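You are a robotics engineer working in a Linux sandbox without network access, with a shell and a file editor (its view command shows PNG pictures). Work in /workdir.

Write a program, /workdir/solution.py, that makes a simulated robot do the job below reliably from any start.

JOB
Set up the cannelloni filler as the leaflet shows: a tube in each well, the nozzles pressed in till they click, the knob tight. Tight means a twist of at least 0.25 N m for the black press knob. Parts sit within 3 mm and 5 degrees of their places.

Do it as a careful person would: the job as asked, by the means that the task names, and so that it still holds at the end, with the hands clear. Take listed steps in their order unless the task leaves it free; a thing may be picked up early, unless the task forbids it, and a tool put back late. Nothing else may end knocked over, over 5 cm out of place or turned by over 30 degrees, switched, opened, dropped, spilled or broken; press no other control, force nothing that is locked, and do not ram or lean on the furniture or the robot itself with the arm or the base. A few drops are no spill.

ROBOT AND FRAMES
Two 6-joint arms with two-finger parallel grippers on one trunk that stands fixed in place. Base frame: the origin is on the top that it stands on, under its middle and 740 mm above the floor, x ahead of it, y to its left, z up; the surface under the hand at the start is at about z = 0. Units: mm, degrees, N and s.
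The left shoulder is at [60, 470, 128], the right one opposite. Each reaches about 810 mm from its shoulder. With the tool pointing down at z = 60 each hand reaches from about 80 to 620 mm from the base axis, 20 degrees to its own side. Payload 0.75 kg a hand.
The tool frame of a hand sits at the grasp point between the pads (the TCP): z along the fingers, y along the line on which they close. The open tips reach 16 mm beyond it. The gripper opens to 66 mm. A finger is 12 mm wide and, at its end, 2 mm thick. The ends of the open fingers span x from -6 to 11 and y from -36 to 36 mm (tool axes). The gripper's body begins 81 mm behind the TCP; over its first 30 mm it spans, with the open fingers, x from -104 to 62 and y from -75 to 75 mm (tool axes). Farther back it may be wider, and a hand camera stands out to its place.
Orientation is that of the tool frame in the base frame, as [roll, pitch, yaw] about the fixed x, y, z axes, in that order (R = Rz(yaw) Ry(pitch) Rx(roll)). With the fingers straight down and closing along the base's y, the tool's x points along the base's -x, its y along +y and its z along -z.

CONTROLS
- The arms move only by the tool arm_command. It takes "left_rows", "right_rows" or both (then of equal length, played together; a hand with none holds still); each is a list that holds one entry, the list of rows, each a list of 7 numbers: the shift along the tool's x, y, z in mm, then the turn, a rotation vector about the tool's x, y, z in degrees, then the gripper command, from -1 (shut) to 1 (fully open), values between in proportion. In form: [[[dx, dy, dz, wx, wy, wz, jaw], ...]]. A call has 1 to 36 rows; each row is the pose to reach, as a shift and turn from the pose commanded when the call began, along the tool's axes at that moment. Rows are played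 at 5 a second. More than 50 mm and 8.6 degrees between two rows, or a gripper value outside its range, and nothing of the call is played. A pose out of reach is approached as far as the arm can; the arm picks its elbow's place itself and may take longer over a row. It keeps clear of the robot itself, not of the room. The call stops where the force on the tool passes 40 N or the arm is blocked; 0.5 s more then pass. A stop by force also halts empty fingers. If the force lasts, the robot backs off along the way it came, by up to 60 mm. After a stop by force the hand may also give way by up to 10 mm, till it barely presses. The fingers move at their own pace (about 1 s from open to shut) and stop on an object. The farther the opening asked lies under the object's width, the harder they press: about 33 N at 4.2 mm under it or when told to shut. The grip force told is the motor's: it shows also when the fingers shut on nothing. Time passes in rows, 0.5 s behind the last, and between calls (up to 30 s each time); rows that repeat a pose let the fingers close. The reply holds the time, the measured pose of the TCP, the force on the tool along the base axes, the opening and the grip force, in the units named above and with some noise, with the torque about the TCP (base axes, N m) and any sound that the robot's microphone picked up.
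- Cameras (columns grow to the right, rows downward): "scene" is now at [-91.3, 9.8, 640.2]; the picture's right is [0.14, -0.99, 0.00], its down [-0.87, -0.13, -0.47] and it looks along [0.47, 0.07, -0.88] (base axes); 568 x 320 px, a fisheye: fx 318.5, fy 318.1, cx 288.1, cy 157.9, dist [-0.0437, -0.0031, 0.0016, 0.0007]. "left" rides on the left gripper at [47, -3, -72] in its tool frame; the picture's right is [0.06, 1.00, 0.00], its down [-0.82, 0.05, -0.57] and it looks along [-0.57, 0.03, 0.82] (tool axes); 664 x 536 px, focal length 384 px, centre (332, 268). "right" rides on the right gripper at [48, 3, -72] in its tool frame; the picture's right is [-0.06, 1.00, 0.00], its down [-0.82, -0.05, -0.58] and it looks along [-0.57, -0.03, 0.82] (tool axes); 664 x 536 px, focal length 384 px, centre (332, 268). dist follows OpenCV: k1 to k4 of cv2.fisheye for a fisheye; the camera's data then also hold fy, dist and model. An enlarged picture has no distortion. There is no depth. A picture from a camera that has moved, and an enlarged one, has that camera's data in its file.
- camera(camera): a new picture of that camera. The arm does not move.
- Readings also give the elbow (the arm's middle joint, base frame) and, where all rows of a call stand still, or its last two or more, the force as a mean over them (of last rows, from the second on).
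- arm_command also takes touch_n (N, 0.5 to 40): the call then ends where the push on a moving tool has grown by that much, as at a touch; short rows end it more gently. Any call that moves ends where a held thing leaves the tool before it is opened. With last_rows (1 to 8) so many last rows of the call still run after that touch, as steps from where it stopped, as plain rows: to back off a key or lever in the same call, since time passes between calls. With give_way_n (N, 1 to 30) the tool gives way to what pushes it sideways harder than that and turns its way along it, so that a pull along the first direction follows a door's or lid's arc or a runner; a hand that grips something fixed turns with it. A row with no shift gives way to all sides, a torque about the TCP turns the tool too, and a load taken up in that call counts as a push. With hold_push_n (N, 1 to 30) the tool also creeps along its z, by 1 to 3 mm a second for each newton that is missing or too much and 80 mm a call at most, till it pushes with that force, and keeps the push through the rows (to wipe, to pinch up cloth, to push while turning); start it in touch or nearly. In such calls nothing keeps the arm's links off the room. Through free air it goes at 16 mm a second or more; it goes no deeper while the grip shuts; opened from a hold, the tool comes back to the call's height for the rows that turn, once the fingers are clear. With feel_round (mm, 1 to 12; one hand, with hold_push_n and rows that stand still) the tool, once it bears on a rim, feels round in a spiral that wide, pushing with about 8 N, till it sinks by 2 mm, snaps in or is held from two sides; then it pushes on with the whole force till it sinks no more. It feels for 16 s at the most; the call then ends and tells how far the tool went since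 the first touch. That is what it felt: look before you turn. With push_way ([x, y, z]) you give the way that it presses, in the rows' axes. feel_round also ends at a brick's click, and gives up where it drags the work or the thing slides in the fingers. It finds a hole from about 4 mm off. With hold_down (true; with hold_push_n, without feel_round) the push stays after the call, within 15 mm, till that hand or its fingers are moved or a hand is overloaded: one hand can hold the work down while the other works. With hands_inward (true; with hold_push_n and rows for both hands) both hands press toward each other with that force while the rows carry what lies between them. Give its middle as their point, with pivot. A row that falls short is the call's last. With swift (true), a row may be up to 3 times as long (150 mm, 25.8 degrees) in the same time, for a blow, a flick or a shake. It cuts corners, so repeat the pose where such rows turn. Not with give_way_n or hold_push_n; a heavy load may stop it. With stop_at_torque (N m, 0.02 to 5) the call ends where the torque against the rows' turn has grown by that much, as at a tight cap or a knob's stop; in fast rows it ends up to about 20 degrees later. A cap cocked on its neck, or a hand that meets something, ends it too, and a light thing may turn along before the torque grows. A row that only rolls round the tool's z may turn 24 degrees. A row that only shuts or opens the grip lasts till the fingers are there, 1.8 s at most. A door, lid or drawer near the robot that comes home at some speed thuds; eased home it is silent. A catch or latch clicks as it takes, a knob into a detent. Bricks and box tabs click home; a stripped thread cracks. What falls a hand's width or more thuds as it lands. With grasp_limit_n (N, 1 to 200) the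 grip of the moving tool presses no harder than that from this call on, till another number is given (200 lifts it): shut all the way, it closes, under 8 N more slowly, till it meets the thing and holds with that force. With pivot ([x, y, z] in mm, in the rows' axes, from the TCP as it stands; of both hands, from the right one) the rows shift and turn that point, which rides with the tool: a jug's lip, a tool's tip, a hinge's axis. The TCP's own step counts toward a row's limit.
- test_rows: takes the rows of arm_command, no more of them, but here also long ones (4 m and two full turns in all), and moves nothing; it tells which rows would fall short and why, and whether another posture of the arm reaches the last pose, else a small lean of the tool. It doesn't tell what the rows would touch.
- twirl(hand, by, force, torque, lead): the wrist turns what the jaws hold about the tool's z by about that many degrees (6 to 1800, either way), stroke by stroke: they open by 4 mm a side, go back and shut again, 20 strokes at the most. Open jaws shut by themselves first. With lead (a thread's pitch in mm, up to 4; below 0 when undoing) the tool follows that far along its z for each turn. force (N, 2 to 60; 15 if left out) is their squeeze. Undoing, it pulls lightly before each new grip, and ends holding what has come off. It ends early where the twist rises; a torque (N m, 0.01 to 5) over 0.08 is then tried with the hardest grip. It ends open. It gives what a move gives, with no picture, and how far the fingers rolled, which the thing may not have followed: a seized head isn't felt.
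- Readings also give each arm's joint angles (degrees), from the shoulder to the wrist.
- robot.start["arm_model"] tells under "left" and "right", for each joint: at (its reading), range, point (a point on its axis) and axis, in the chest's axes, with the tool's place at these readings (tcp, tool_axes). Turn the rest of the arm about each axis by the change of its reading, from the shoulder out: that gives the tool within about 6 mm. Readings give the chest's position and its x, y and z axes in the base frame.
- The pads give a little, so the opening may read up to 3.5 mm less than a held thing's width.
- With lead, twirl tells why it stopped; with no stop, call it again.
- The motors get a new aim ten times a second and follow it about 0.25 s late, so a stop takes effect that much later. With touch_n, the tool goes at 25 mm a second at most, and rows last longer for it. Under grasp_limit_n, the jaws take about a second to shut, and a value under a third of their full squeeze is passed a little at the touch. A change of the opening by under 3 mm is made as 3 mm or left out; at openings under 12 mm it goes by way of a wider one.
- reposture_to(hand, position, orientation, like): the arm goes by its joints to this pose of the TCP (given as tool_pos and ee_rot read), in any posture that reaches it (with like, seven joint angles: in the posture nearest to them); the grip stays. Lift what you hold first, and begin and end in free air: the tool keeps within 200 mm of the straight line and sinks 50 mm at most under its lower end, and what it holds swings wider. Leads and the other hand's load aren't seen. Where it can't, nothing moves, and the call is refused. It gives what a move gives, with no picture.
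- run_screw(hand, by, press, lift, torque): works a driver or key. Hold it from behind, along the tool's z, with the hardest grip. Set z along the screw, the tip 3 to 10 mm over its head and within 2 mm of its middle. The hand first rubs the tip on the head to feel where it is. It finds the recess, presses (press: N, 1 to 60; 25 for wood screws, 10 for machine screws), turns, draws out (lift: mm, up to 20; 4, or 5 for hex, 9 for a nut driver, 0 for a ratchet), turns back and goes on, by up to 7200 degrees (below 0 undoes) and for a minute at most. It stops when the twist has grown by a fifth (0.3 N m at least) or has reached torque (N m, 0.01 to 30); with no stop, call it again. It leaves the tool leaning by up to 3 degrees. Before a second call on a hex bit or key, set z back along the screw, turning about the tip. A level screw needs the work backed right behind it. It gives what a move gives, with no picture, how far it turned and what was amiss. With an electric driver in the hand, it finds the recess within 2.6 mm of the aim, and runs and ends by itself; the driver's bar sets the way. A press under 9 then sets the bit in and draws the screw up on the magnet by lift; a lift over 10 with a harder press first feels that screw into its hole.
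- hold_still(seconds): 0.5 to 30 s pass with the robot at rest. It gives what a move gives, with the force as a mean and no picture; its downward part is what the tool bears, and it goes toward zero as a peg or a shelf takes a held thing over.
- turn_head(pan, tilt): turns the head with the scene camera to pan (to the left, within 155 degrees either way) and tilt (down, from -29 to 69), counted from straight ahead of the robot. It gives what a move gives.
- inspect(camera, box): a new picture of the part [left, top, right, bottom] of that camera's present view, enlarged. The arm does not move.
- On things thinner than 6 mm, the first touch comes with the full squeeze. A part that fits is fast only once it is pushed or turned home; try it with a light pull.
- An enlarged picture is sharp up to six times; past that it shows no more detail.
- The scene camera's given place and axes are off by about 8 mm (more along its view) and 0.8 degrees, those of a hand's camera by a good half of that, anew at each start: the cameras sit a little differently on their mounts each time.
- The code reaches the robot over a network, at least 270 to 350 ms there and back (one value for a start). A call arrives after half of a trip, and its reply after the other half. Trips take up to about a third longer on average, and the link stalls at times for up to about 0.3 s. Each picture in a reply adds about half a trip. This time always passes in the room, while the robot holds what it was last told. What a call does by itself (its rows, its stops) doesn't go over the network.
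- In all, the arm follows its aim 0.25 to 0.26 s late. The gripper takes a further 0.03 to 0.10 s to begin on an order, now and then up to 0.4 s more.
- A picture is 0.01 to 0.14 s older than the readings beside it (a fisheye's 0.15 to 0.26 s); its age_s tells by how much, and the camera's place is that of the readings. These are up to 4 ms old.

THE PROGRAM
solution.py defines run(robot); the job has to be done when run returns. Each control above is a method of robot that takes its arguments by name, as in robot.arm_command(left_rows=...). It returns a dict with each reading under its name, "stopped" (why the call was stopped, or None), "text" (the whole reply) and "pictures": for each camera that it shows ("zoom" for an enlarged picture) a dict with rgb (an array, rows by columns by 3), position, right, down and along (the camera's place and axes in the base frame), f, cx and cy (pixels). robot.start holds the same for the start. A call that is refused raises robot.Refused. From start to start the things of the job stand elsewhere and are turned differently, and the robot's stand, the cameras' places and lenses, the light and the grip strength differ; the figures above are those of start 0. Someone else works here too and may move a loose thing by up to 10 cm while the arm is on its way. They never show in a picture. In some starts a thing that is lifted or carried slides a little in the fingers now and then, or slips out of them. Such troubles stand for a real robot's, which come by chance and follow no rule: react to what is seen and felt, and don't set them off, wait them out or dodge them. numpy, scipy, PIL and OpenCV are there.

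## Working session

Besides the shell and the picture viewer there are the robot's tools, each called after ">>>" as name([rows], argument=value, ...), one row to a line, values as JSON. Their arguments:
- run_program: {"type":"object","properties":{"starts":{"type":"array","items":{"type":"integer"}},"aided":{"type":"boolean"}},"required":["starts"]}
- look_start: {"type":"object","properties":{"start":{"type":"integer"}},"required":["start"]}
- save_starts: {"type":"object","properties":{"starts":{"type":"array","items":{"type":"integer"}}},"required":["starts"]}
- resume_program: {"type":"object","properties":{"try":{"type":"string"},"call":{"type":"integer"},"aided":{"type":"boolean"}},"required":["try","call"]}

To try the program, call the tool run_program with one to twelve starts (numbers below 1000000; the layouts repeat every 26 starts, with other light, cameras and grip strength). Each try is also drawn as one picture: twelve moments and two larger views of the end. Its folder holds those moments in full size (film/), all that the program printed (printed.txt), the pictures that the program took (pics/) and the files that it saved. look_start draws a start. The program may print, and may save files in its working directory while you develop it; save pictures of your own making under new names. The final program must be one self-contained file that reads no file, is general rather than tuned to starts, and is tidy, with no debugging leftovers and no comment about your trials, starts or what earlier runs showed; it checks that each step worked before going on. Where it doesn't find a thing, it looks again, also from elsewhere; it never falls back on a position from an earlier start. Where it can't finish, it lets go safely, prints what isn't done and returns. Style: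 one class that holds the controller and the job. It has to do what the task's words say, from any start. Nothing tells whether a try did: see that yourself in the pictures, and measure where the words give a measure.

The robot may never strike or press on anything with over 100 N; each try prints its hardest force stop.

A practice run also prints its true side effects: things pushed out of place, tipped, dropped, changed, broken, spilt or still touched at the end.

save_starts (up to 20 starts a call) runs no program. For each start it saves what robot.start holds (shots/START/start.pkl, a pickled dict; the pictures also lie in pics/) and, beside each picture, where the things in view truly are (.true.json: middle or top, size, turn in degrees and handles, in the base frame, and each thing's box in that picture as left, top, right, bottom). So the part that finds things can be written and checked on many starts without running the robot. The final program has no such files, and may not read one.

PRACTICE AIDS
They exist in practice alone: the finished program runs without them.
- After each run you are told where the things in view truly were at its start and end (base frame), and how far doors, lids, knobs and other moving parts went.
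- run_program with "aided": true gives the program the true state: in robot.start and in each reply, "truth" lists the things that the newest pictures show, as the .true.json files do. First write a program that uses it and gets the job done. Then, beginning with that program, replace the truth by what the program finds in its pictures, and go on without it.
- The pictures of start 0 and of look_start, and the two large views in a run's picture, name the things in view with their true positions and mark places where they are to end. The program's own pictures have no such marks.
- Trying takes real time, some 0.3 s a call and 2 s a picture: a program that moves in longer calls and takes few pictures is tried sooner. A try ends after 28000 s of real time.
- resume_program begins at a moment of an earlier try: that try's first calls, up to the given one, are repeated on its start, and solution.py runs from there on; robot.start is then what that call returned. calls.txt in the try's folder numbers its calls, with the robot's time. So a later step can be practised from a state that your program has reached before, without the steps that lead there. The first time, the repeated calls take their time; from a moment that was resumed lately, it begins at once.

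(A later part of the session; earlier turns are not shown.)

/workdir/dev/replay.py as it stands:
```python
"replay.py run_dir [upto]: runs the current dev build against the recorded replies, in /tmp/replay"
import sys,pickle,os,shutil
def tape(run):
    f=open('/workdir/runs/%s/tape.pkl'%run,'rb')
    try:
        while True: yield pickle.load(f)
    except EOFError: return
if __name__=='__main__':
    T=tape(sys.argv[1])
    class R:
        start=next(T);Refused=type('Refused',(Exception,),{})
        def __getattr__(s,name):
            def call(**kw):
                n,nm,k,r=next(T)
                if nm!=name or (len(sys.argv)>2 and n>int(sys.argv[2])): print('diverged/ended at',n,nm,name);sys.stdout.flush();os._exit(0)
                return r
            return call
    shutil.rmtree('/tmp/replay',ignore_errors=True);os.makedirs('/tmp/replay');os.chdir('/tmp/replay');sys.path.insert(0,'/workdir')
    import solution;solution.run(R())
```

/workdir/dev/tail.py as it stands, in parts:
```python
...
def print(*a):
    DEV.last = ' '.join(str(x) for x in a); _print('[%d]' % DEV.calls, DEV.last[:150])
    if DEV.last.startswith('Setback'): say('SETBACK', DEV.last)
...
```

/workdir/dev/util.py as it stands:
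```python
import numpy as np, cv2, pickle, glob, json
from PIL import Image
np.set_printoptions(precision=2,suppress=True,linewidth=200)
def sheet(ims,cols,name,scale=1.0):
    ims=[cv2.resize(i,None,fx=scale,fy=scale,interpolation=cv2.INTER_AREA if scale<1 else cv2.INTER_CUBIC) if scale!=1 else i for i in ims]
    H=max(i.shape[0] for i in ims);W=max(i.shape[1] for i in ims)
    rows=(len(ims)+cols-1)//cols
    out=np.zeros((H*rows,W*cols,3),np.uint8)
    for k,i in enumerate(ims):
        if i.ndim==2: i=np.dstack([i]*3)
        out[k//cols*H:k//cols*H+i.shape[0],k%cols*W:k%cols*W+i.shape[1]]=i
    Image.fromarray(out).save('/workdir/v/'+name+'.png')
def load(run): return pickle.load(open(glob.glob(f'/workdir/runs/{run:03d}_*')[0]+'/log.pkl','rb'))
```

```bash
cd /workdir && cat dev/tail.py; cat dev/lg.sh; cat dev/off.py; cat dev/ed.py; cat dev/ov.py; ls runs | tail -30
```

```text
# ======== DEV ONLY
import os, pickle, time, traceback, re
np.set_printoptions(precision=1, suppress=True, linewidth=200)
DEV = Record(calls=0, n=0, log=None, truth={}, ctx='')
def say(*a):
    DEV.log.write('%3d %s\n' % (DEV.calls, ' '.join(str(x) for x in a))); DEV.log.flush()
DEV.last = ''; _print = print
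def print(*a):
    DEV.last = ' '.join(str(x) for x in a); _print('[%d]' % DEV.calls, DEV.last[:150])
    if DEV.last.startswith('Setback'): say('SETBACK', DEV.last)
class Proxy:
    def __init__(s, robot): s.r = robot; s.start = robot.start; s.Refused = robot.Refused; s.tape = open('tape.pkl', 'wb'); pickle.dump(robot.start, s.tape)
    def __getattr__(s, name):
        def call(**kw):
            r = getattr(s.r, name)(**kw); DEV.calls += 1
            pickle.dump((DEV.calls, name, kw, r), s.tape); s.tape.flush()
            extra = [l for l in r['text'].split('\n') if not re.match(r'(time|left_|right_|chest|head pan|taken$|.*stops so far|.* joints allow|.* times; it has)', l)]
            if extra or r['stopped']: say('  TEXT', name, r['stopped'], ' | '.join(extra)[:600])
            if r.get('truth'): DEV.truth = r['truth']
            return r
        return call
def name_of(shape): return next((k for k in SHAPES if SHAPES[k] is shape), 'fingers' if shape.hulls else 'disc')
def overlay(view, shape, fit, guess, tag):
    im = (255 * (view.rgb / 255.) ** .75).astype(np.uint8)
    for pose, c, r in ((guess, (255, 255, 0), 0), (fit.pose, (255, 0, 255), 1)):
        for u in project(view, apply(pose, outline(view, shape, pose)[:, :3]))[0]: cv2.circle(im, tuple(int(x) for x in u.round()), r, c, -1)
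    DEV.n += 1; label = '%03d_%d_%s_%s' % (DEV.calls, DEV.n, tag, name_of(shape))
    cv2.putText(im, '%s %.2f %d' % (label, fit.share, fit.count), (4, im.shape[0] - 8), 0, .6, (255, 255, 0), 2)
    cv2.imwrite('ov/%s.jpg' % label, im[..., ::-1])
    say('  fit', tag, name_of(shape), 'share %.2f n %d' % (fit.share, fit.count), fit.change)
def _wrap_fit(f):
    def g(view, shape, guess, *a, **k):
        fit = f(view, shape, guess, *a, **k); who = traceback.extract_stack()[-2].name
        if who not in ('<genexpr>', 'sightings', 'locate') and not (who == 'refit' and view.rgb.shape[0] == 568): overlay(view, shape, fit, guess, who)
        return fit
    return g
locate, refine = _wrap_fit(locate), _wrap_fit(refine)
class Dev(Filler):
    def send(self, arm, orders, **o):
        before = arm.order
        try: super().send(arm, orders, **o)
        finally:
            h = arm.hand; who = [f.name for f in traceback.extract_stack()[-6:-1] if f.name not in ('follow', 'send', '_')][-2:]
            say('/'.join(who), h[0], len(orders), 'pad', apply(self.tool(arm), PAD), 'err', apply(self.tool(arm), PAD) - apply(self.tool(arm, arm.goal), PAD), 'dq', np.array2string(self.joints(arm) - arm.goal, precision=2),
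                'F', np.array(self.reply[h + '_ft_force']), 'w', self.width(arm), self.reply[h + '_finger_force'])
            pickle.dump(dict(call=DEV.calls, hand=h, who=who, before=before, order=arm.order, read=self.reading(arm), way=arm.way, held=arm.held and arm.held.kind,
                             wrench=self.reply[h + '_ft_force'] + self.reply[h + '_wrist_torque']), DEV.servo); DEV.servo.flush()
    def restate_order(self, arm):
        super().restate_order(arm); say('restate', arm.hand, self.reply[arm.hand + '_joint angles'])
    def calibrate(self):
        super().calibrate()
        if self.evidence: a = self.evidence[-1].arm; say('  calib', self.base.pose[:2, 3], a.offset, a.stand, untwist(inverse(CAMERA_MOUNT[a.hand]) @ a.mount))
    def skew(self, d):
        v = super().skew(d); say('  skew %.1f' % v); return v
    def plan(self, kind):
        t = time.process_time(); p = super().plan(kind)
        say('PLAN', kind, '%.1fs' % (time.process_time() - t), p and (p.arm.hand, p.thing.pose[:3, 3], 'tilt %.0f' % (180 - tilt_of(p.grip)), 'cost %.1f' % p.cost, 'slot' if p.slot is not None else 'RELAY', (p.slot if p.slot is not None else p.spot)[:3, 3]))
        return p
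    def early_plan(self, kind):
        t = time.process_time(); p = super().early_plan(kind)
        if p: say('EARLY', p.thing.kind, '%.1fs' % (time.process_time() - t), p.arm.hand, p.thing.pose[:3, 3], 'tilt %.0f' % (180 - tilt_of(p.grip)), 'cost %.1f' % p.cost, p.spot[:3, 3])
        return p
    def survey(self, views=None):
        v = super().survey(views); say('SURVEY', *['%s%s' % (t.kind[:3], apply(t.pose, t.shape.middle).round().astype(int)) for t in self.things if not t.placed]); return v
    def recover(self):
        say('RECOVER', DEV.last)
        super().recover()
    def roll(self, arm, angle, step, **o):
        super().roll(arm, angle, step, **o); say('   >> roll %.0f' % angle, 'q3 %.1f q6 %.1f' % tuple(self.reading(arm)[[2, 5]]), 'tilt %.1f' % (180 - tilt_of(self.tool(arm))), 'T', self.reply[arm.hand + '_wrist_torque'][2])
    def take(self, kind):
        d = dict(vars(self)); d.pop('robot'); d.pop('reply'); d.pop('prepare', None)
        things = [t.shape for t in self.things]
        for t in self.things: t.shape = None
        pickle.dump(d, open('ck/%d.pkl' % DEV.calls, 'wb'))
        for t, s in zip(self.things, things): t.shape = s
        say('ADVANCE', kind, 'cpu %.0f' % time.process_time(), 'wall %.0f' % (time.time() - DEV.t0))
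        super().take(kind)
def run(robot):
    os.makedirs('ov', exist_ok=True); os.makedirs('ck', exist_ok=True); DEV.log = open('log.txt', 'w'); DEV.servo = open('servo.pkl', 'wb'); DEV.t0 = time.time()
    job = Dev(Proxy(robot))
    try:
        if RESUME:
            vars(job).update(pickle.load(open('/workdir/runs/%s/ck/%d.pkl' % RESUME, 'rb'))); DEV.calls = RESUME[1]
            for t in job.things: t.shape = SHAPES[t.kind]
            job.ready = True
        job.work()
    except Exception:
        say(traceback.format_exc()); print('FAILED at call', DEV.calls, traceback.format_exc().split('\n')[-2])
    print('placed', sum(t.placed for t in job.things), 'cpu %.0f wall %.0f' % (time.process_time(), time.time() - DEV.t0))
SKIP = ()
_remaining = Filler.remaining
Dev.remaining = lambda self, kind: 0 if kind in SKIP else _remaining(self, kind)
#!/bin/bash
# lg.sh run from to : compact log
awk -v a=$2 -v b=$3 '$1+0>=a && $1+0<=b' /workdir/runs/$1/log.txt | sed -E 's/ dq \[[^]]*\]//; s/  +/ /g; s/\[ /[/g; s/ \]/]/g; s/array//g' | cut -c1-${4:-170}
"offline job from a checkpoint"
import sys,pickle,glob; sys.path[:0]=['/workdir/dev','/workdir']
from replay import tape
from solution import *
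import solution
class NoLog:
    def write(s,x): sys.stdout.write(x)
    def flush(s): pass
DEV.log=NoLog()
def load(run,call=None):
    call=call or max(int(p.split('/')[-1][:-4]) for p in glob.glob('/workdir/runs/%s/ck/*'%run))
    T=tape(run); start=next(T); reply=start
    for n,nm,k,r in T:
        if n<=call and 'left_tool_pos' in r: reply=r
    job=Filler(Record(start=reply))
    vars(job).update(pickle.load(open('/workdir/runs/%s/ck/%d.pkl'%(run,call),'rb')))
    for t in job.things: t.shape=SHAPES[t.kind]
    return job
def sub(path, a, b, n=1):
    path={'g':'src/1_geometry.py','v':'src/2_vision.py','a':'src/3_arm.py','s':'src/4_see.py','j':'src/5_job.py','t':'dev/tail.py'}.get(path,path)
    s=open('/workdir/'+path).read(); assert s.count(a)>=1,(path,a); open('/workdir/'+path,'w').write(s.replace(a,b) if n==0 else s.replace(a,b,n))
def method(path, name, text):
    "replace a method (or top-level function) whole"
    import re
    path={'g':'src/1_geometry.py','v':'src/2_vision.py','a':'src/3_arm.py','s':'src/4_see.py','j':'src/5_job.py','t':'dev/tail.py'}.get(path,path)
    s=open('/workdir/'+path).read()
    m=re.search(r'^(    |)def %s\(.*\n(?:(?:\1 .*|)\n)*'%name,s,re.M); assert m,name
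    tail=m.group(0)[len(m.group(0).rstrip('\n')):]
    open('/workdir/'+path,'w').write(s[:m.start()]+(text.strip('\n')+tail if text.strip() else '')+s[m.end():])
"ov.py run cols scale pattern...: contact sheet of overlays"
import sys,glob; sys.path.insert(0,'/workdir/dev')
from util import *
d=sys.argv[1] if sys.argv[1].startswith('/') else '/workdir/runs/'+sys.argv[1]
fs=[f for p in sys.argv[4:] for f in sorted(glob.glob(d+'/ov/'+p+'*'))]
print(len(fs))
sheet([np.array(Image.open(f)) for f in fs],int(sys.argv[2]),'ov',float(sys.argv[3]))
013_start0
013_start10
013_start3
013_start5
014_start0
014_start10
014_start3
014_start5
015_start0
015_start10
015_start3
015_start5
016_start10
017_start10
018_start10
019_start10
020_start0
021_start0
022_start0
022_start3
022_start5
022_start7
023_start1
023_start12
023_start2
023_start4
023_start6
023_start7
023_start8
023_start9
```

View /workdir/start0/pics/000_scene.png

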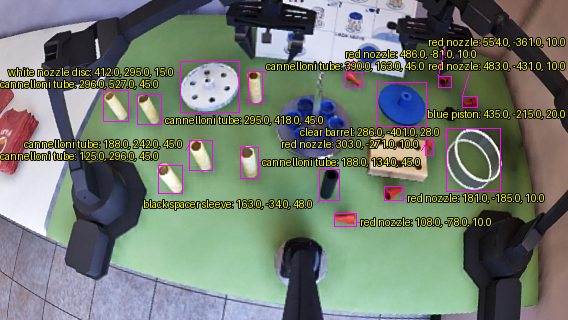

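```bash
cd /workdir && for s in 1 2 4 6 7 8 9 12; do echo "== $s"; grep -E "SETBACK|EARLY|RELAY" runs/023_start$s/log.txt | cut -c1-170 | head -20; done
```

```text
== 1
258 SETBACK Setback: the right arm does not reach so far.
314 SETBACK Setback: the right arm does not reach so far.
401 SETBACK Setback: the barrel is not in its place.
432 SETBACK Setback: the barrel is not in its place.
460 SETBACK Setback: the barrel is not in its place.
466 SETBACK Setback: the barrel is not where it was.
501 SETBACK Setback: no way to take a barrel.
536 SETBACK Setback: no way to take a barrel.
571 SETBACK Setback: no way to take a barrel.
608 SETBACK Setback: no way to take a barrel.
643 SETBACK Setback: no way to take a barrel.
678 SETBACK Setback: no way to take a barrel.
== 2
329 PLAN nozzle 0.4s ('right', array([ 122.7, -190.4,    5.4]), 'tilt 77', 'cost 14.6', 'RELAY', array([140. ,  20.9,   5.5]))
391 SETBACK Setback: the barrel is not in its place.
419 SETBACK Setback: the barrel is not in its place.
452 SETBACK Setback: the barrel is not in its place.
477 SETBACK Setback: the barrel is not in its place.
== 4
301 PLAN nozzle 0.7s ('right', array([ 382.5, -149.3,    5.4]), 'tilt 90', 'cost 13.3', 'RELAY', array([125.2,  45.2,   5.5]))
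338 PLAN nozzle 0.4s ('left', array([435.9,  61.3,   4.4]), 'tilt 77', 'cost 15.3', 'RELAY', array([125.2,  45.2,   5.5]))
349 SETBACK Setback: the fingers missed the nozzle.
354 PLAN nozzle 0.4s ('left', array([439.5,  59.2,   7.8]), 'tilt 77', 'cost 15.9', 'RELAY', array([125.2,  45.2,   5.5]))
357 PLAN nozzle 0.4s ('left', array([437.3,  57.8,   6.2]), 'tilt 77', 'cost 21.7', 'RELAY', array([125.2,  45.2,   5.5]))
421 SETBACK Setback: the barrel is not in its place.
450 SETBACK Setback: the barrel is not in its place.
480 SETBACK Setback: the barrel is not in its place.
509 SETBACK Setback: the barrel is not in its place.
536 SETBACK Setback: the barrel is not in its place.
563 SETBACK Setback: the barrel is not in its place.
588 SETBACK Setback: the barrel is not in its place.
620 SETBACK Setback: the barrel is not in its place.
648 SETBACK Setback: the barrel is not in its place.
653 SETBACK Setback: the left arm was stopped: stopped in row 21 (left hand): the force on the tool passed its limit at 54 N (the readings are from after the stop); the c
== 6
 37 EARLY nozzle 1.4s right [ 168.7 -119.5    5.4] tilt 77 cost 10.6 [125.2 -14.8   5.5]
375 SETBACK Setback: the barrel is not where it was.
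410 SETBACK Setback: the barrel is not in its place.
435 SETBACK Setback: the barrel is not in its place.
461 SETBACK Setback: the barrel is not in its place.
487 SETBACK Setback: the barrel is not in its place.
513 SETBACK Setback: the barrel is not in its place.
540 SETBACK Setback: the barrel is not in its place.
568 SETBACK Setback: the barrel is not in its place.
595 SETBACK Setback: the barrel is not in its place.
622 SETBACK Setback: the barrel is not in its place.
== 7
 35 EARLY nozzle 2.1s left [244.3  56.1   5.5] tilt 77 cost 12.7 [154.8 -15.2   5.5]
 50 EARLY nozzle 1.2s left [484.9 -54.6   5.4] tilt 62 cost 12.4 [95.2 75.2  5.5]
334 PLAN nozzle 0.7s ('right', array([  88.8, -310.3,    5.5]), 'tilt 110', 'cost 12.3', 'RELAY', array([185.2,  15.2,   5.5]))
396 SETBACK Setback: the barrel is not in its place.
422 SETBACK Setback: the barrel is not in its place.
449 SETBACK Setback: the barrel is not in its place.
476 SETBACK Setback: the barrel is not in its place.
506 SETBACK Setback: the barrel is not in its place.
533 SETBACK Setback: the barrel is not in its place.
543 SETBACK Setback: the right arm was stopped: stopped in row 14 (right hand): the held thing left the tool; the commanded pose is now the measured one.
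583 SETBACK Setback: no way to take a barrel.
590 PLAN barrel 1.3s ('left', array([726.5, 131.4,  71. ]), 'tilt 15', 'cost 14.7', 'RELAY', array([170.,  90.,   0.]))
592 SETBACK Setback: the barrel is not where it was.
632 SETBACK Setback: no way to take a barrel.
== 8
 37 EARLY nozzle 1.6s left [484.7  36.9   5.5] tilt 90 cost 12.9 [125.2  45.2   5.5]
319 PLAN nozzle 0.3s ('left', array([ 99.7, -36.3,   5.5]), 'tilt 62', 'cost 14.7', 'RELAY', array([140. , -20.9,   5.5]))
382 SETBACK Setback: the barrel is not in its place.
408 SETBACK Setback: the barrel is not in its place.
431 SETBACK Setback: the barrel is not in its place.
462 SETBACK Setback: the barrel is not in its place.
477 SETBACK Setback: the right arm was stopped: stopped in row 9 (right hand): the held thing left the tool; the commanded pose is now the measured one.
514 SETBACK Setback: the barrel is not where it was.
547 SETBACK Setback: no free way for the left arm.
581 SETBACK Setback: no free way for the left arm.
615 SETBACK Setback: no free way for the left arm.
649 SETBACK Setback: no free way for the left arm.
== 9
299 PLAN nozzle 0.4s ('left', array([ 107.7, -108.7,    5.4]), 'tilt 77', 'cost 10.6', 'RELAY', array([95.2, 75.2,  5.5]))
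336 PLAN nozzle 0.4s ('right', array([ 287.7, -246. ,    5.5]), 'tilt 77', 'cost 18.8', 'RELAY', array([95.2, 75.2,  5.5]))
403 SETBACK Setback: the barrel is not in its place.
427 SETBACK Setback: the barrel is not in its place.
454 SETBACK Setback: the barrel is not in its place.
480 SETBACK Setback: the barrel is not in its place.
508 SETBACK Setback: the barrel is not in its place.
534 SETBACK Setback: the barrel is not in its place.
559 SETBACK Setback: the barrel is not in its place.
583 SETBACK Setback: the barrel is not in its place.
608 SETBACK Setback: the barrel is not in its place.
633 SETBACK Setback: the barrel is not in its place.
== 12
 37 EARLY nozzle 1.4s right [199.3  54.7   5.5] tilt 62 cost 13.0 [154.8 -15.2   5.5]
240 PLAN nozzle 1.4s ('right', array([ 124.2, -170.1,    5.4]), 'tilt 77', 'cost 11.1', 'RELAY', array([125.2,  15.2,   5.5]))
281 PLAN nozzle 1.1s ('right', array([ 130.7, -264.6,    5.5]), 'tilt 77', 'cost 11.6', 'RELAY', array([125.2,  15.2,   5.5]))
284 SETBACK Setback: the nozzle is not where it was.
308 PLAN nozzle 0.8s ('right', array([ 209.8, -319.8,    5.4]), 'tilt 77', 'cost 11.6', 'RELAY', array([125.2,  15.2,   5.5]))
348 PLAN nozzle 0.4s ('right', array([ 108. , -105.4,    5.2]), 'tilt 77', 'cost 13.2', 'RELAY', array([125.2,  15.2,   5.5]))
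396 PLAN nozzle 0.9s ('right', array([  37.3, -338.8,    5.4]), 'tilt 45', 'cost 21.7', 'RELAY', array([ 95.2, 104.8,   5.5]))
466 SETBACK Setback: the barrel is not in its place.
495 SETBACK Setback: the barrel is not in its place.
522 SETBACK Setback: the barrel is not in its place.
549 SETBACK Setback: the barrel is not in its place.
579 SETBACK Setback: the barrel is not in its place.
605 SETBACK Setback: the barrel is not in its place.
630 SETBACK Setback: the barrel is not in its place.
```

```bash
cd /workdir && bash dev/lg.sh 023_start1 248 262 220; echo; bash dev/lg.sh 023_start1 304 318 220
```

```text
248 press/push r 4 pad [321.6 -140.9 130.2] err [0.1 1.1 -0.2] F [0.2 -0.4 9.7] w 22.2 32.7
249 TEXT arm_command None heard: snap
249 press/push r 4 pad [321.4 -141.3 128.5] err [-0.1 0.7 -1.8] F [0. -2.5 15.6] w 22.2 32.0
250 press/push r 4 pad [321.4 -141.3 128.7] err [-0.1 0.7 -1.6] F [1. -1.9 4.2] w 22.2 31.7
251 let_go/set_jaws r 3 pad [321.4 -141.3 128.6] err [-0. 0. -0.1] F [-0.8 -1.1 -0.1] w 33.5 0.1
252 let_go/glide r 7 pad [326.4 -171.6 163.] err [-0.6 0.2 1.6] F [0.9 1.5 -3.6] w 33.5 0.0
253 fit check nozzle share 0.98 n 55 [1. -0.6 -1.9 -0.5 0.4 0.]
253 fit measure_disc disc share 0.98 n 199 [-0.6 0. -0.6 -0. -0.1 -0.1]
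253 ADVANCE nozzle cpu 58 wall 716
253 PLAN nozzle 0.3s ('right', ([136.1, -374.7, 5.5]), 'tilt 33', 'cost 8.3', 'slot', ([25. , 43.3, -20.]))
255 travel/cross r 39 pad [203.2 -398.7 47.1] err [3.2 1.3 0.7] F [1.3 0.1 2.9] w 38.2 0.1
256 fit refit nozzle share 0.95 n 94 [-0.2 1.9 0.6 -0.1 -0.3 -0.3]
257 pick/glide r 4 pad [186.5 -394.8 32.4] err [-0.9 -1.4 -1.1] F [2.5 0. 0.6] w 38.2 0.0
258 TEXT arm_command None right hand out of reach, approached as far as the arm can: row 6 (row 6: the arm would meet the robot's body; short by 3.0 mm and 0.0 degrees)
258 pick/glide r 6 pad [172.2 -387.2 17.7] err [0. 0. 0.] F [0.9 -0.2 2.4] w 38.2 0.0
258 SETBACK Setback: the right arm does not reach so far.
258 RECOVER Setback: the right arm does not reach so far.
259 back_off/set_jaws r 3 pad [171.6 -386.5 17.7] err [-0.5 0.7 -0.1] F [2.2 0.4 2.9] w 47.6 0.1
260 back_off/glide r 7 pad [196.4 -397.2 48.4] err [-3.9 1. -1.9] F [-0.6 0.7 -4.1] w 47.6 0.1
261 park/cross r 27 pad [373.6 -418.1 282.9] err [0.2 1.2 -7.2] F [0.4 -0.3 -2.1] w 47.6 0.1
262 restate right [9.3, -4.9, 0.0, 82.1, 0.0, 103.1, 9.1]

304 press/push l 4 pad [322.7 -41.5 128.5] err [-0.5 -0.8 0.1] F [-1.7 3.6 19.2] w 22.2 31.8
305 TEXT arm_command None heard: snap
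305 press/push l 4 pad [322.3 -41.1 127.5] err [-0.9 -0.4 -0.9] F [4.1 -0.7 26.5] w 22.6 32.1
306 press/push l 4 pad [322.6 -41.1 127.9] err [-0.6 -0.5 -0.6] F [-5.3 5.3 2.5] w 22.6 32.0
307 let_go/set_jaws l 3 pad [323.3 -41. 127.8] err [0.7 0.1 -0.1] F [0.9 -0.9 2.4] w 33.5 0.1
308 let_go/glide l 7 pad [334.3 -7.2 154.1] err [1.2 -0.1 -1.3] F [7. -6.9 -1.] w 33.5 0.1
309 fit check nozzle share 0.84 n 48 [2.8 -0.5 -0.5 -0.1 -0.1 -0.]
309 fit measure_disc disc share 0.97 n 333 [1.9 -0.4 1.3 -0. 0.2 1.3]
309 ADVANCE nozzle cpu 64 wall 880
309 PLAN nozzle 0.2s ('right', ([139.5, -377.1, 5.8]), 'tilt 33', 'cost 11.3', 'slot', ([25. , -43.3, -20.]))
310 park/cross l 21 pad [382.1 416.6 288.3] err [1.1 -0.7 -1.7] F [1.5 -0.5 -2.3] w 33.5 0.1
311 travel/cross r 27 pad [204.3 -401.9 48.7] err [1.1 0.5 1.5] F [0.8 0.3 2.2] w 38.2 0.0
312 fit refit nozzle share 0.91 n 89 [-3.8 4.4 -0.1 -0.1 -0.1 -0.1]
313 pick/glide r 5 pad [188.5 -394.1 32.2] err [1.4 -1. -1.3] F [2. 0. 2.2] w 38.2 0.1
314 TEXT arm_command None right hand out of reach, approached as far as the arm can: row 6 (row 6: the arm would meet the robot's body; short by 3.0 mm and 0.0 degrees)
314 pick/glide r 6 pad [172.4 -387.1 16.6] err [0. 0. 0.] F [0.6 -1.2 2.7] w 38.2 0.1
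314 SETBACK Setback: the right arm does not reach so far.
314 RECOVER Setback: the right arm does not reach so far.
315 back_off/set_jaws r 3 pad [172.3 -387. 16.6] err [-0.1 0.1 -0.] F [2.1 -1.2 3.] w 47.6 0.1
316 back_off/glide r 7 pad [196.6 -398.1 47.2] err [-4.4 0.6 -2.] F [0.1 1.3 -3.9] w 47.6 0.0
317 park/cross r 27 pad [372.1 -418.9 284.5] err [-1.3 0.5 -5.6] F [0.3 -0.1 -2.6] w 47.6 0.1
318 restate right [9.1, -4.7, 0.0, 82.0, -0.2, 103.2, 8.9]
```

```bash
cd /workdir && bash dev/lg.sh 023_start7 534 546 200; echo; bash dev/lg.sh 023_start8 470 480 200; grep -l "held thing left" runs/*/log.txt; grep -h -B1 -A1 "TEXT.*held thing left" runs/01*/log.txt runs/00*/log.txt runs/022*/log.txt runs/02[01]*/log.txt| cut -c1-220
```

```text
534 park/cross r 32 pad [383.1 -407.2 289.8] err [0.2 -0.5 0.] F [5.9 1.5 3.] w 65.9 0.0
537 SURVEY bas[327 -84 20] lea[547 -87 1] blo[268 -285 18] pis[448 -283 20] bar[328 -85 146] kno[578 -407 9]
537 ADVANCE barrel cpu 88 wall 1888
537 PLAN barrel 0.2s ('right', ([327.2, -83.9, 118.9]), 'tilt 10', 'cost 9.3', 'slot', ([0., 0., 8.]))
538 travel/cross r 23 pad [276.7 -129.1 207.] err [0.9 0.4 1.2] F [-2.5 -3.1 -0.1] w 26.1 0.1
539 fit refit barrel share 0.92 n 45 [-1.1 1.5 -0.9 -0.1 -0.2 -1.6]
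540 pick/glide r 4 pad [276. -130.1 185.5] err [-0.3 -0.2 -0.4] F [0. 0.9 2.7] w 26.1 0.0
541 pick/glide r 6 pad [278.8 -133.1 160.4] err [-0.1 -0.6 0.1] F [-0.6 0.6 3.] w 26.1 0.0
542 pick/set_jaws r 3 pad [279.2 -133.4 158.7] err [0.4 -0.3 -1.6] F [0.7 1.7 3.8] w 2.7 33.1
543 TEXT arm_command stopped in row 14 (right hand): the held thing left the tool; the commanded pose is now the measured one stopped in row 14 (right hand): the held thing left the tool; the commande
543 lift/glide r 14 pad [279.7 -134.5 250.3] err [0. 0. 0.] F [-0.6 -1.7 -2.6] w 0.0 25.3
543 SETBACK Setback: the right arm was stopped: stopped in row 14 (right hand): the held thing left the tool; the commanded pose is now the measured one.
543 RECOVER Setback: the right arm was stopped: stopped in row 14 (right hand): the held thing left the tool; the commanded pose is now the measured one.
544 park/cross r 23 pad [384.2 -405.5 289.2] err [1.2 1.3 -0.6] F [6. 1.1 3.] w 0.0 25.7
545 restate right [9.2, -4.9, 0.0, 81.9, -0.1, 102.9, 9.2]

470 pick/glide r 6 pad [322. -60.5 162.5] err [-0.3 -0.7 1.7] F [-0.1 1.6 2.9] w 25.6 0.2
471 settle/nudge r 3 pad [323.7 -60.1 161.9] err [1.4 -0.2 1.1] F [-1.3 -2.9 -0.2] w 25.6 0.0
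472 settle/nudge r 3 pad [322.1 -59.4 158.9] err [-0.1 0.4 -2.1] F [1. 1.8 3.7] w 25.6 0.0
473 settle/nudge r 3 pad [321.4 -60.7 158.8] err [-0.8 -0.9 -2.] F [1.9 2.6 -2.] w 25.6 0.1
474 settle/nudge r 3 pad [323.3 -58.4 163.5] err [1. 1.4 3.1] F [-0.2 -0.1 -3.9] w 25.6 0.1
475 settle/nudge r 3 pad [321.9 -59.9 160.1] err [-0.3 -0.1 -0.9] F [3.3 6. 0.4] w 25.6 0.1
476 pick/set_jaws r 3 pad [319.7 -60.3 160.1] err [-2.2 -0.4 -0.] F [2.1 5.3 0.2] w 2.4 30.9
477 TEXT arm_command stopped in row 9 (right hand): the held thing left the tool; the commanded pose is now the measured one stopped in row 9 (right hand): the held thing left the tool; the commanded 
477 lift/glide r 14 pad [318.7 -59.9 219.2] err [0. 0. 0.] F [-2.1 -3.1 -2.5] w 0.0 24.1
477 SETBACK Setback: the right arm was stopped: stopped in row 9 (right hand): the held thing left the tool; the commanded pose is now the measured one.
477 RECOVER Setback: the right arm was stopped: stopped in row 9 (right hand): the held thing left the tool; the commanded pose is now the measured one.
478 park/cross r 29 pad [380.9 -418.2 285.1] err [-0.2 1.2 -1.3] F [6.3 1.3 4.2] w 0.0 24.4
479 restate right [9.2, -5.0, 0.0, 82.3, -0.1, 103.0, 9.3]
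runs/014_start5/log.txt
runs/018_start10/log.txt
runs/023_start7/log.txt
runs/023_start8/log.txt
 42 pick/set_jaws l 3 pad [501.6 305.3  85.6] err [ 0.3 -1.2 -0.7] dq [ 0.17  0.09  0.01  0.11 -0.23 -0.15] F [-0.2  0.4  2.2] w 27.1 12.8
 43   TEXT arm_command stopped in row 6 (left hand): the held thing left the tool; the commanded pose is now the measured one stopped in row 6 (left hand): the held thing left the tool; the commanded pose is now the meas
 43 pick/glide l 6 pad [500.  304.1 112.2] err [0. 0. 0.] dq [0. 0. 0. 0. 0. 0.] F [ 0.9 -0.2  0.1] w 0.0 2.6
--
292   fit measure_grip knob share 0.77 n 80 [ -2.3  -0.6   5.3  -1.9  -7.1 -12.1]
293   TEXT arm_command stopped in row 4 (right hand): the held thing left the tool; the commanded pose is now the measured one stopped in row 4 (right hand): the held thing left the tool; the commanded pose is now the me
293 travel/cross r 30 pad [322.8 -91.5 233.3] err [0. 0. 0.] dq [0. 0. 0. 0. 0. 0.] F [1.6 3.  2.8] w 0.0 0.2grep: runs/00*/log.txt: No such file or directory
```

```bash
cd /workdir && ls runs/023_start7 runs/023_start7/film | head -40; cat runs/023_start7/printed.txt | tail -5; ls runs/023_start7/pics | tail -3
```

```text
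runs/023_start7:
calls.txt
ck
film
film.png
log.txt
ov
pics
printed.txt
servo.pkl
solution.py
tape.pkl

runs/023_start7/film:
00_0s.png
01_64s.png
02_129s.png
03_184s.png
04_268s.png
05_383s.png
06_474s.png
07_659s.png
08_904s.png
09_1122s.png
10_1319s.png
11_1536s.png
[583] Setback: no way to take a barrel.
[592] Setback: the barrel is not where it was.
[632] Setback: no way to take a barrel.
[633] Not done: 1 barrel, 1 piston, 1 knob, tightening.
[633] placed 14 cpu 137 wall 2207
685_right.png
687_right.json
687_right.png
```

```bash
cd /workdir && grep -E "fit check barrel" runs/023_start4/log.txt | cut -c1-150; bash dev/lg.sh 023_start4 646 656 230; python dev/ov.py 023_start4 3 0.62 '421*check' '450*check' '480*check' '509*check' '536*check'
```

```text
421   fit check barrel share 0.89 n 147 [-1.4 -0.5  1.  -1.  -0.5 -0. ]
450   fit check barrel share 0.84 n 126 [ 0.  -0.3  0.9  0.1  1.3  0. ]
480   fit check barrel share 0.89 n 143 [-1.  -0.7  1.  -0.8 -0.7  0. ]
509   fit check barrel share 0.60 n 82 [-1.1  0.3  1.  -0.5 -0.1  0. ]
509   fit check barrel share 0.55 n 87 [-5.4  1.4  2.7  0.4  8.4  0. ]
536   fit check barrel share 0.70 n 101 [ 0.3  0.7  1.  -0.6  1.4 -0. ]
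536   fit check barrel share 0.53 n 77 [ 2.7  4.5  2.4  7.1 -6.2  0. ]
563   fit check barrel share 0.95 n 149 [ 0.2  0.9  0.9  0.1  1.1 -0. ]
588   fit check barrel share 0.92 n 128 [ 0.   0.5  0.8  0.1  0.1 -0. ]
620   fit check barrel share 0.75 n 129 [ 1.2  1.2  1.1  0.4  1.  -0. ]
648   fit check barrel share 0.53 n 100 [0.9 0.5 1.7 0.  0.1 0. ]
648   fit check barrel share 0.53 n 99 [-1.  -0.7  1.6  6.6 -5.8  0. ]
646 let_go/glide l 7 pad [300.6 72. 205.4] err [-0.6 1.6 -0.1] F [-5.1 7.9 -4.8] w 13.3 0.0
647 travel/cross l 6 pad [306.8 59.6 301.7] err [0.9 1. -2.4] F [3.1 -6.3 4.2] w 65.6 0.0
648 fit measure_disc disc share 0.96 n 290 [-1.2 -0.8 -0.6 0.1 -0. -0.]
648 fit check barrel share 0.53 n 100 [0.9 0.5 1.7 0. 0.1 0.]
648 fit check barrel share 0.53 n 99 [-1. -0.7 1.6 6.6 -5.8 0.]
648 skew 9.5
648 SETBACK Setback: the barrel is not in its place.
648 RECOVER Setback: the barrel is not in its place.
649 park/cross l 27 pad [374.4 413.1 290.7] err [-0.8 -1. 1.1] F [6.4 -2. 3.5] w 65.6 0.1
652 SURVEY bas[323 7 20] lea[728 454 0] blo[263 -193 18] pis[430 -265 20] kno[540 -418 9] bar[727 80 71]
652 ADVANCE barrel cpu 108 wall 2176
652 PLAN barrel 0.1s ('left', ([730.1, 52.9, 70.4]), 'tilt 20', 'cost 16.8', 'slot', ([0., 0., 8.]))
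653 TEXT arm_command stopped in row 21 (left hand): the force on the tool passed its limit at 54 N (the readings are from after the stop); the commanded pose is now the measured one stopped in row 21 (left hand): the force on the 
653 travel/cross l 21 pad [630.3 130.9 149.2] err [0. 0. 0.] F [2.4 -2.1 1.8] w 26.5 0.1
653 SETBACK Setback: the left arm was stopped: stopped in row 21 (left hand): the force on the tool passed its limit at 54 N (the readings are from after the stop); the commanded pose is now the measured one.
654 park/cross l 21 pad [377.3 416.1 287.8] err [2.1 2. -1.8] F [6.4 -1.4 2.7] w 26.2 0.0
655 restate left [9.0, -5.0, 0.0, 81.8, -0.3, 103.5, 9.2]
7
```

View /workdir/v/ov.png

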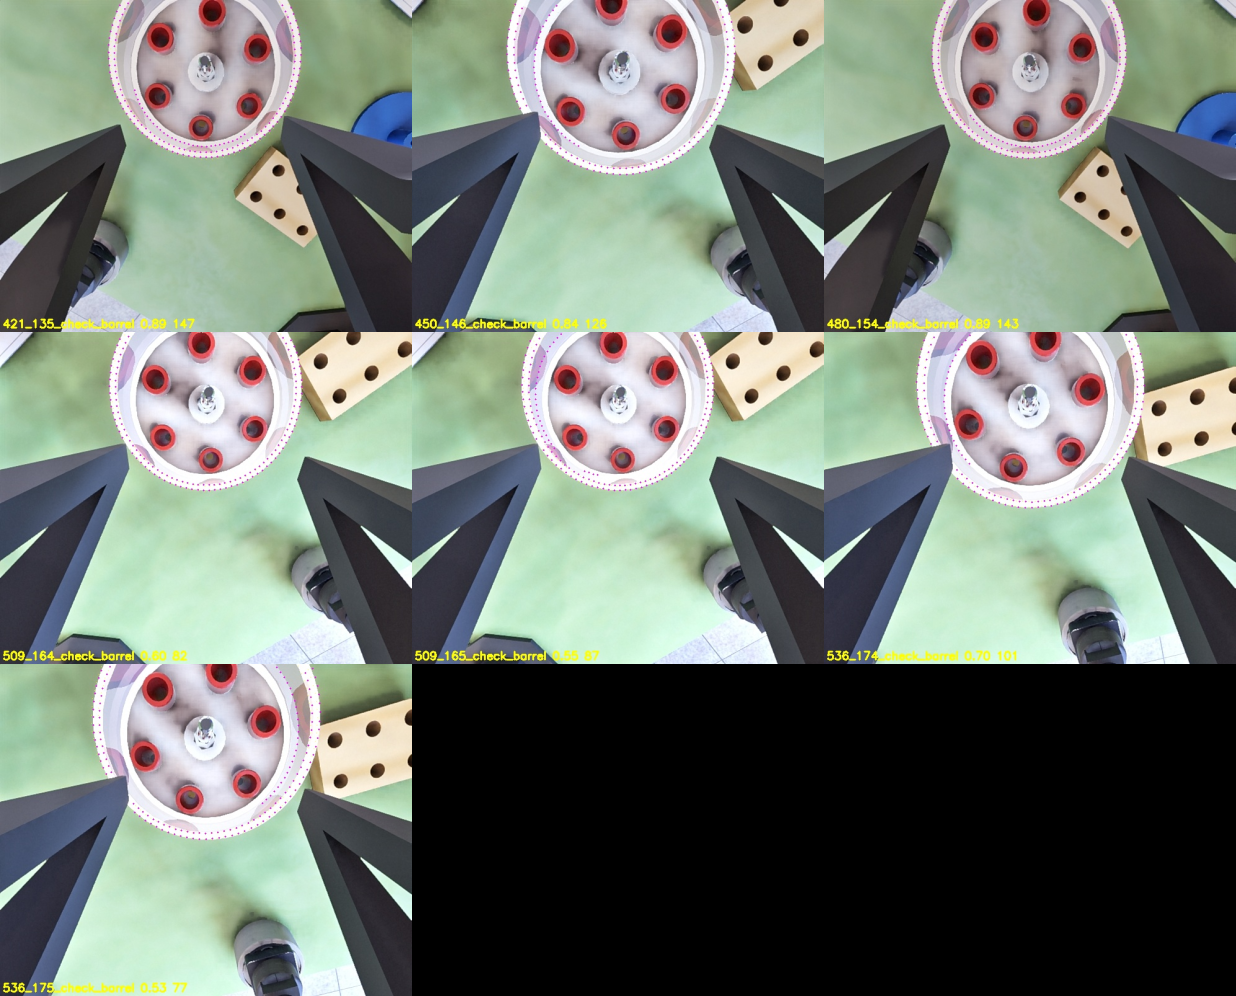

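```bash
cd /workdir && for s in 1 2 4 6 7 8 9 12; do echo "== $s"; grep -E "SURVEY" runs/023_start$s/log.txt | sed -E 's/ +/ /g; s/\[ /[/g; s/ (tub|noz|sle|dis|pis|kno)\[[^]]*\]//g' | cut -c1-130 | awk 'NR<=3 || NR%4==0'; done
```

```text
== 1
 8 SURVEY bas[334 -99 21] lea[558 -124 0] blo[274 -303 18] bar[316 -623 28]
 36 SURVEY bas[322 -91 20] lea[541 -111 1] blo[259 -291 18] bar[296 -603 28]
265 SURVEY bas[322 -91 20] lea[541 -111 1] blo[259 -291 18] bar[296 -603 28]
321 SURVEY bas[322 -91 20] lea[541 -111 1] blo[259 -291 18] bar[296 -603 28]
470 SURVEY bas[322 -91 20] lea[541 -111 1] blo[259 -291 18]
540 SURVEY bas[322 -91 20] lea[541 -111 1] blo[259 -291 18]
612 SURVEY bas[322 -91 20] lea[541 -111 1] blo[259 -291 18]
== 2
 8 SURVEY bas[322 21 19] lea[528 -52 0] blo[262 -176 17] bar[444 -434 27]
 36 SURVEY bas[331 8 20] lea[541 -71 0] blo[270 -192 18] bar[450 -452 27]
395 SURVEY bas[331 8 20] lea[541 -71 0] blo[270 -192 18] bar[333 10 146]
423 SURVEY bas[331 8 20] lea[541 -71 0] blo[270 -192 18] bar[331 7 146]
== 4
 8 SURVEY bas[320 13 20] lea[721 455 0] blo[262 -183 17] bar[291 -452 27]
 36 SURVEY bas[323 7 20] lea[728 454 0] blo[263 -193 18] bar[295 -468 28]
354 SURVEY bas[323 7 20] lea[728 454 0] blo[263 -193 18] bar[295 -468 28]
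425 SURVEY bas[323 7 20] lea[728 454 0] blo[263 -193 18] bar[324 8 146]
540 SURVEY bas[323 7 20] lea[728 454 0] blo[263 -193 18] bar[321 7 146]
652 SURVEY bas[323 7 20] lea[728 454 0] blo[263 -193 18] bar[727 80 71]
== 6
 8 SURVEY bas[320 -103 20] lea[539 -92 1] blo[257 -303 18] bar[309 -543 29]
 37 SURVEY bas[325 -94 20] lea[544 -79 1] blo[263 -294 18] bar[316 -530 28]
379 SURVEY bas[325 -94 20] lea[544 -79 1] blo[263 -294 18] bar[259 -476 27]
414 SURVEY bas[325 -94 20] lea[544 -79 1] blo[263 -294 18] bar[324 -93 145]
517 SURVEY bas[325 -94 20] lea[544 -79 1] blo[263 -294 18] bar[326 -94 146]
== 7
 8 SURVEY bas[336 -85 19] lea[557 -90 1] blo[275 -283 18] bar[352 -476 27]
 35 SURVEY bas[327 -84 20] lea[547 -87 1] blo[268 -285 18] bar[346 -478 28]
400 SURVEY bas[327 -84 20] lea[547 -87 1] blo[268 -285 18] bar[327 -83 146]
426 SURVEY bas[327 -84 20] lea[547 -87 1] blo[268 -285 18] bar[329 -83 146]
537 SURVEY bas[327 -84 20] lea[547 -87 1] blo[268 -285 18] bar[328 -85 146]
590 SURVEY bas[327 -84 20] lea[547 -87 1] blo[268 -285 18] bar[720 158 71]
== 8
 8 SURVEY bas[321 1 19] lea[531 -19 -1] blo[263 -200 18] bar[235 -409 28]
 37 SURVEY bas[321 11 20] lea[533 -6 1] blo[264 -191 18] bar[238 -399 28]
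386 SURVEY bas[321 11 20] lea[533 -6 1] blo[264 -191 18] bar[323 12 146]
412 SURVEY bas[321 11 20] lea[533 -6 1] blo[264 -191 18] bar[321 10 146]
485 SURVEY bas[321 11 20] lea[533 -6 1] blo[264 -191 18]
555 SURVEY bas[321 11 20] lea[533 -6 1] blo[264 -191 18]
623 SURVEY bas[321 11 20] lea[533 -6 1] blo[264 -191 18]
== 9
 8 SURVEY bas[289 -48 21] lea[502 -61 0] blo[227 -252 18] bar[262 -519 28]
 36 SURVEY bas[275 -38 20] lea[483 -43 1] blo[216 -239 18] bar[254 -501 28]
407 SURVEY bas[275 -38 20] lea[483 -43 1] blo[216 -239 18] bar[274 -38 146]
431 SURVEY bas[275 -38 20] lea[483 -43 1] blo[216 -239 18] bar[276 -40 145]
538 SURVEY bas[275 -38 20] lea[483 -43 1] blo[216 -239 18] bar[276 -40 145]
== 12
 8 SURVEY bas[280 -101 19] lea[497 -103 0] blo[266 -301 18] bar[256 -539 28]
 37 SURVEY bas[277 -90 20] lea[493 -92 1] blo[262 -291 18] bar[252 -527 27]
288 SURVEY bas[277 -90 20] lea[493 -92 1] blo[262 -291 18] bar[252 -527 27]
470 SURVEY bas[277 -90 20] lea[493 -92 1] blo[262 -291 18] bar[277 -91 146]
583 SURVEY bas[277 -90 20] lea[493 -92 1] blo[262 -291 18] bar[277 -89 147]
```

```bash
cd /workdir && cat dev/util.py | head -60; cat dev/replay.py; cat > /tmp/a.py <<'E'
import sys; sys.path.insert(0,'/workdir/dev')
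from util import *
from replay import tape
ims=[]
for run,calls in (('023_start4',(650,651,652)),('023_start7',(588,589,590))):
    T=tape(run); next(T)
    for n,nm,k,r in T:
        if n in calls and r.get('pictures'):
            for c,p in r['pictures'].items(): ims.append(p['rgb'][...,:3])
print(len(ims))
sheet(ims,3,'a',0.75)
E
python /tmp/a.py
```

```text
import numpy as np, cv2, pickle, glob, json
from PIL import Image
np.set_printoptions(precision=2,suppress=True,linewidth=200)
def sheet(ims,cols,name,scale=1.0):
    ims=[cv2.resize(i,None,fx=scale,fy=scale,interpolation=cv2.INTER_AREA if scale<1 else cv2.INTER_CUBIC) if scale!=1 else i for i in ims]
    H=max(i.shape[0] for i in ims);W=max(i.shape[1] for i in ims)
    rows=(len(ims)+cols-1)//cols
    out=np.zeros((H*rows,W*cols,3),np.uint8)
    for k,i in enumerate(ims):
        if i.ndim==2: i=np.dstack([i]*3)
        out[k//cols*H:k//cols*H+i.shape[0],k%cols*W:k%cols*W+i.shape[1]]=i
    Image.fromarray(out).save('/workdir/v/'+name+'.png')
def load(run): return pickle.load(open(glob.glob(f'/workdir/runs/{run:03d}_*')[0]+'/log.pkl','rb'))
"replay.py run_dir [upto]: runs the current dev build against the recorded replies, in /tmp/replay"
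import sys,pickle,os,shutil
def tape(run):
    f=open('/workdir/runs/%s/tape.pkl'%run,'rb')
    try:
        while True: yield pickle.load(f)
    except EOFError: return
if __name__=='__main__':
    T=tape(sys.argv[1])
    class R:
        start=next(T);Refused=type('Refused',(Exception,),{})
        def __getattr__(s,name):
            def call(**kw):
                n,nm,k,r=next(T)
                if nm!=name or (len(sys.argv)>2 and n>int(sys.argv[2])): print('diverged/ended at',n,nm,name);sys.stdout.flush();os._exit(0)
                return r
            return call
    shutil.rmtree('/tmp/replay',ignore_errors=True);os.makedirs('/tmp/replay');os.chdir('/tmp/replay');sys.path.insert(0,'/workdir')
    import solution;solution.run(R())
6
```

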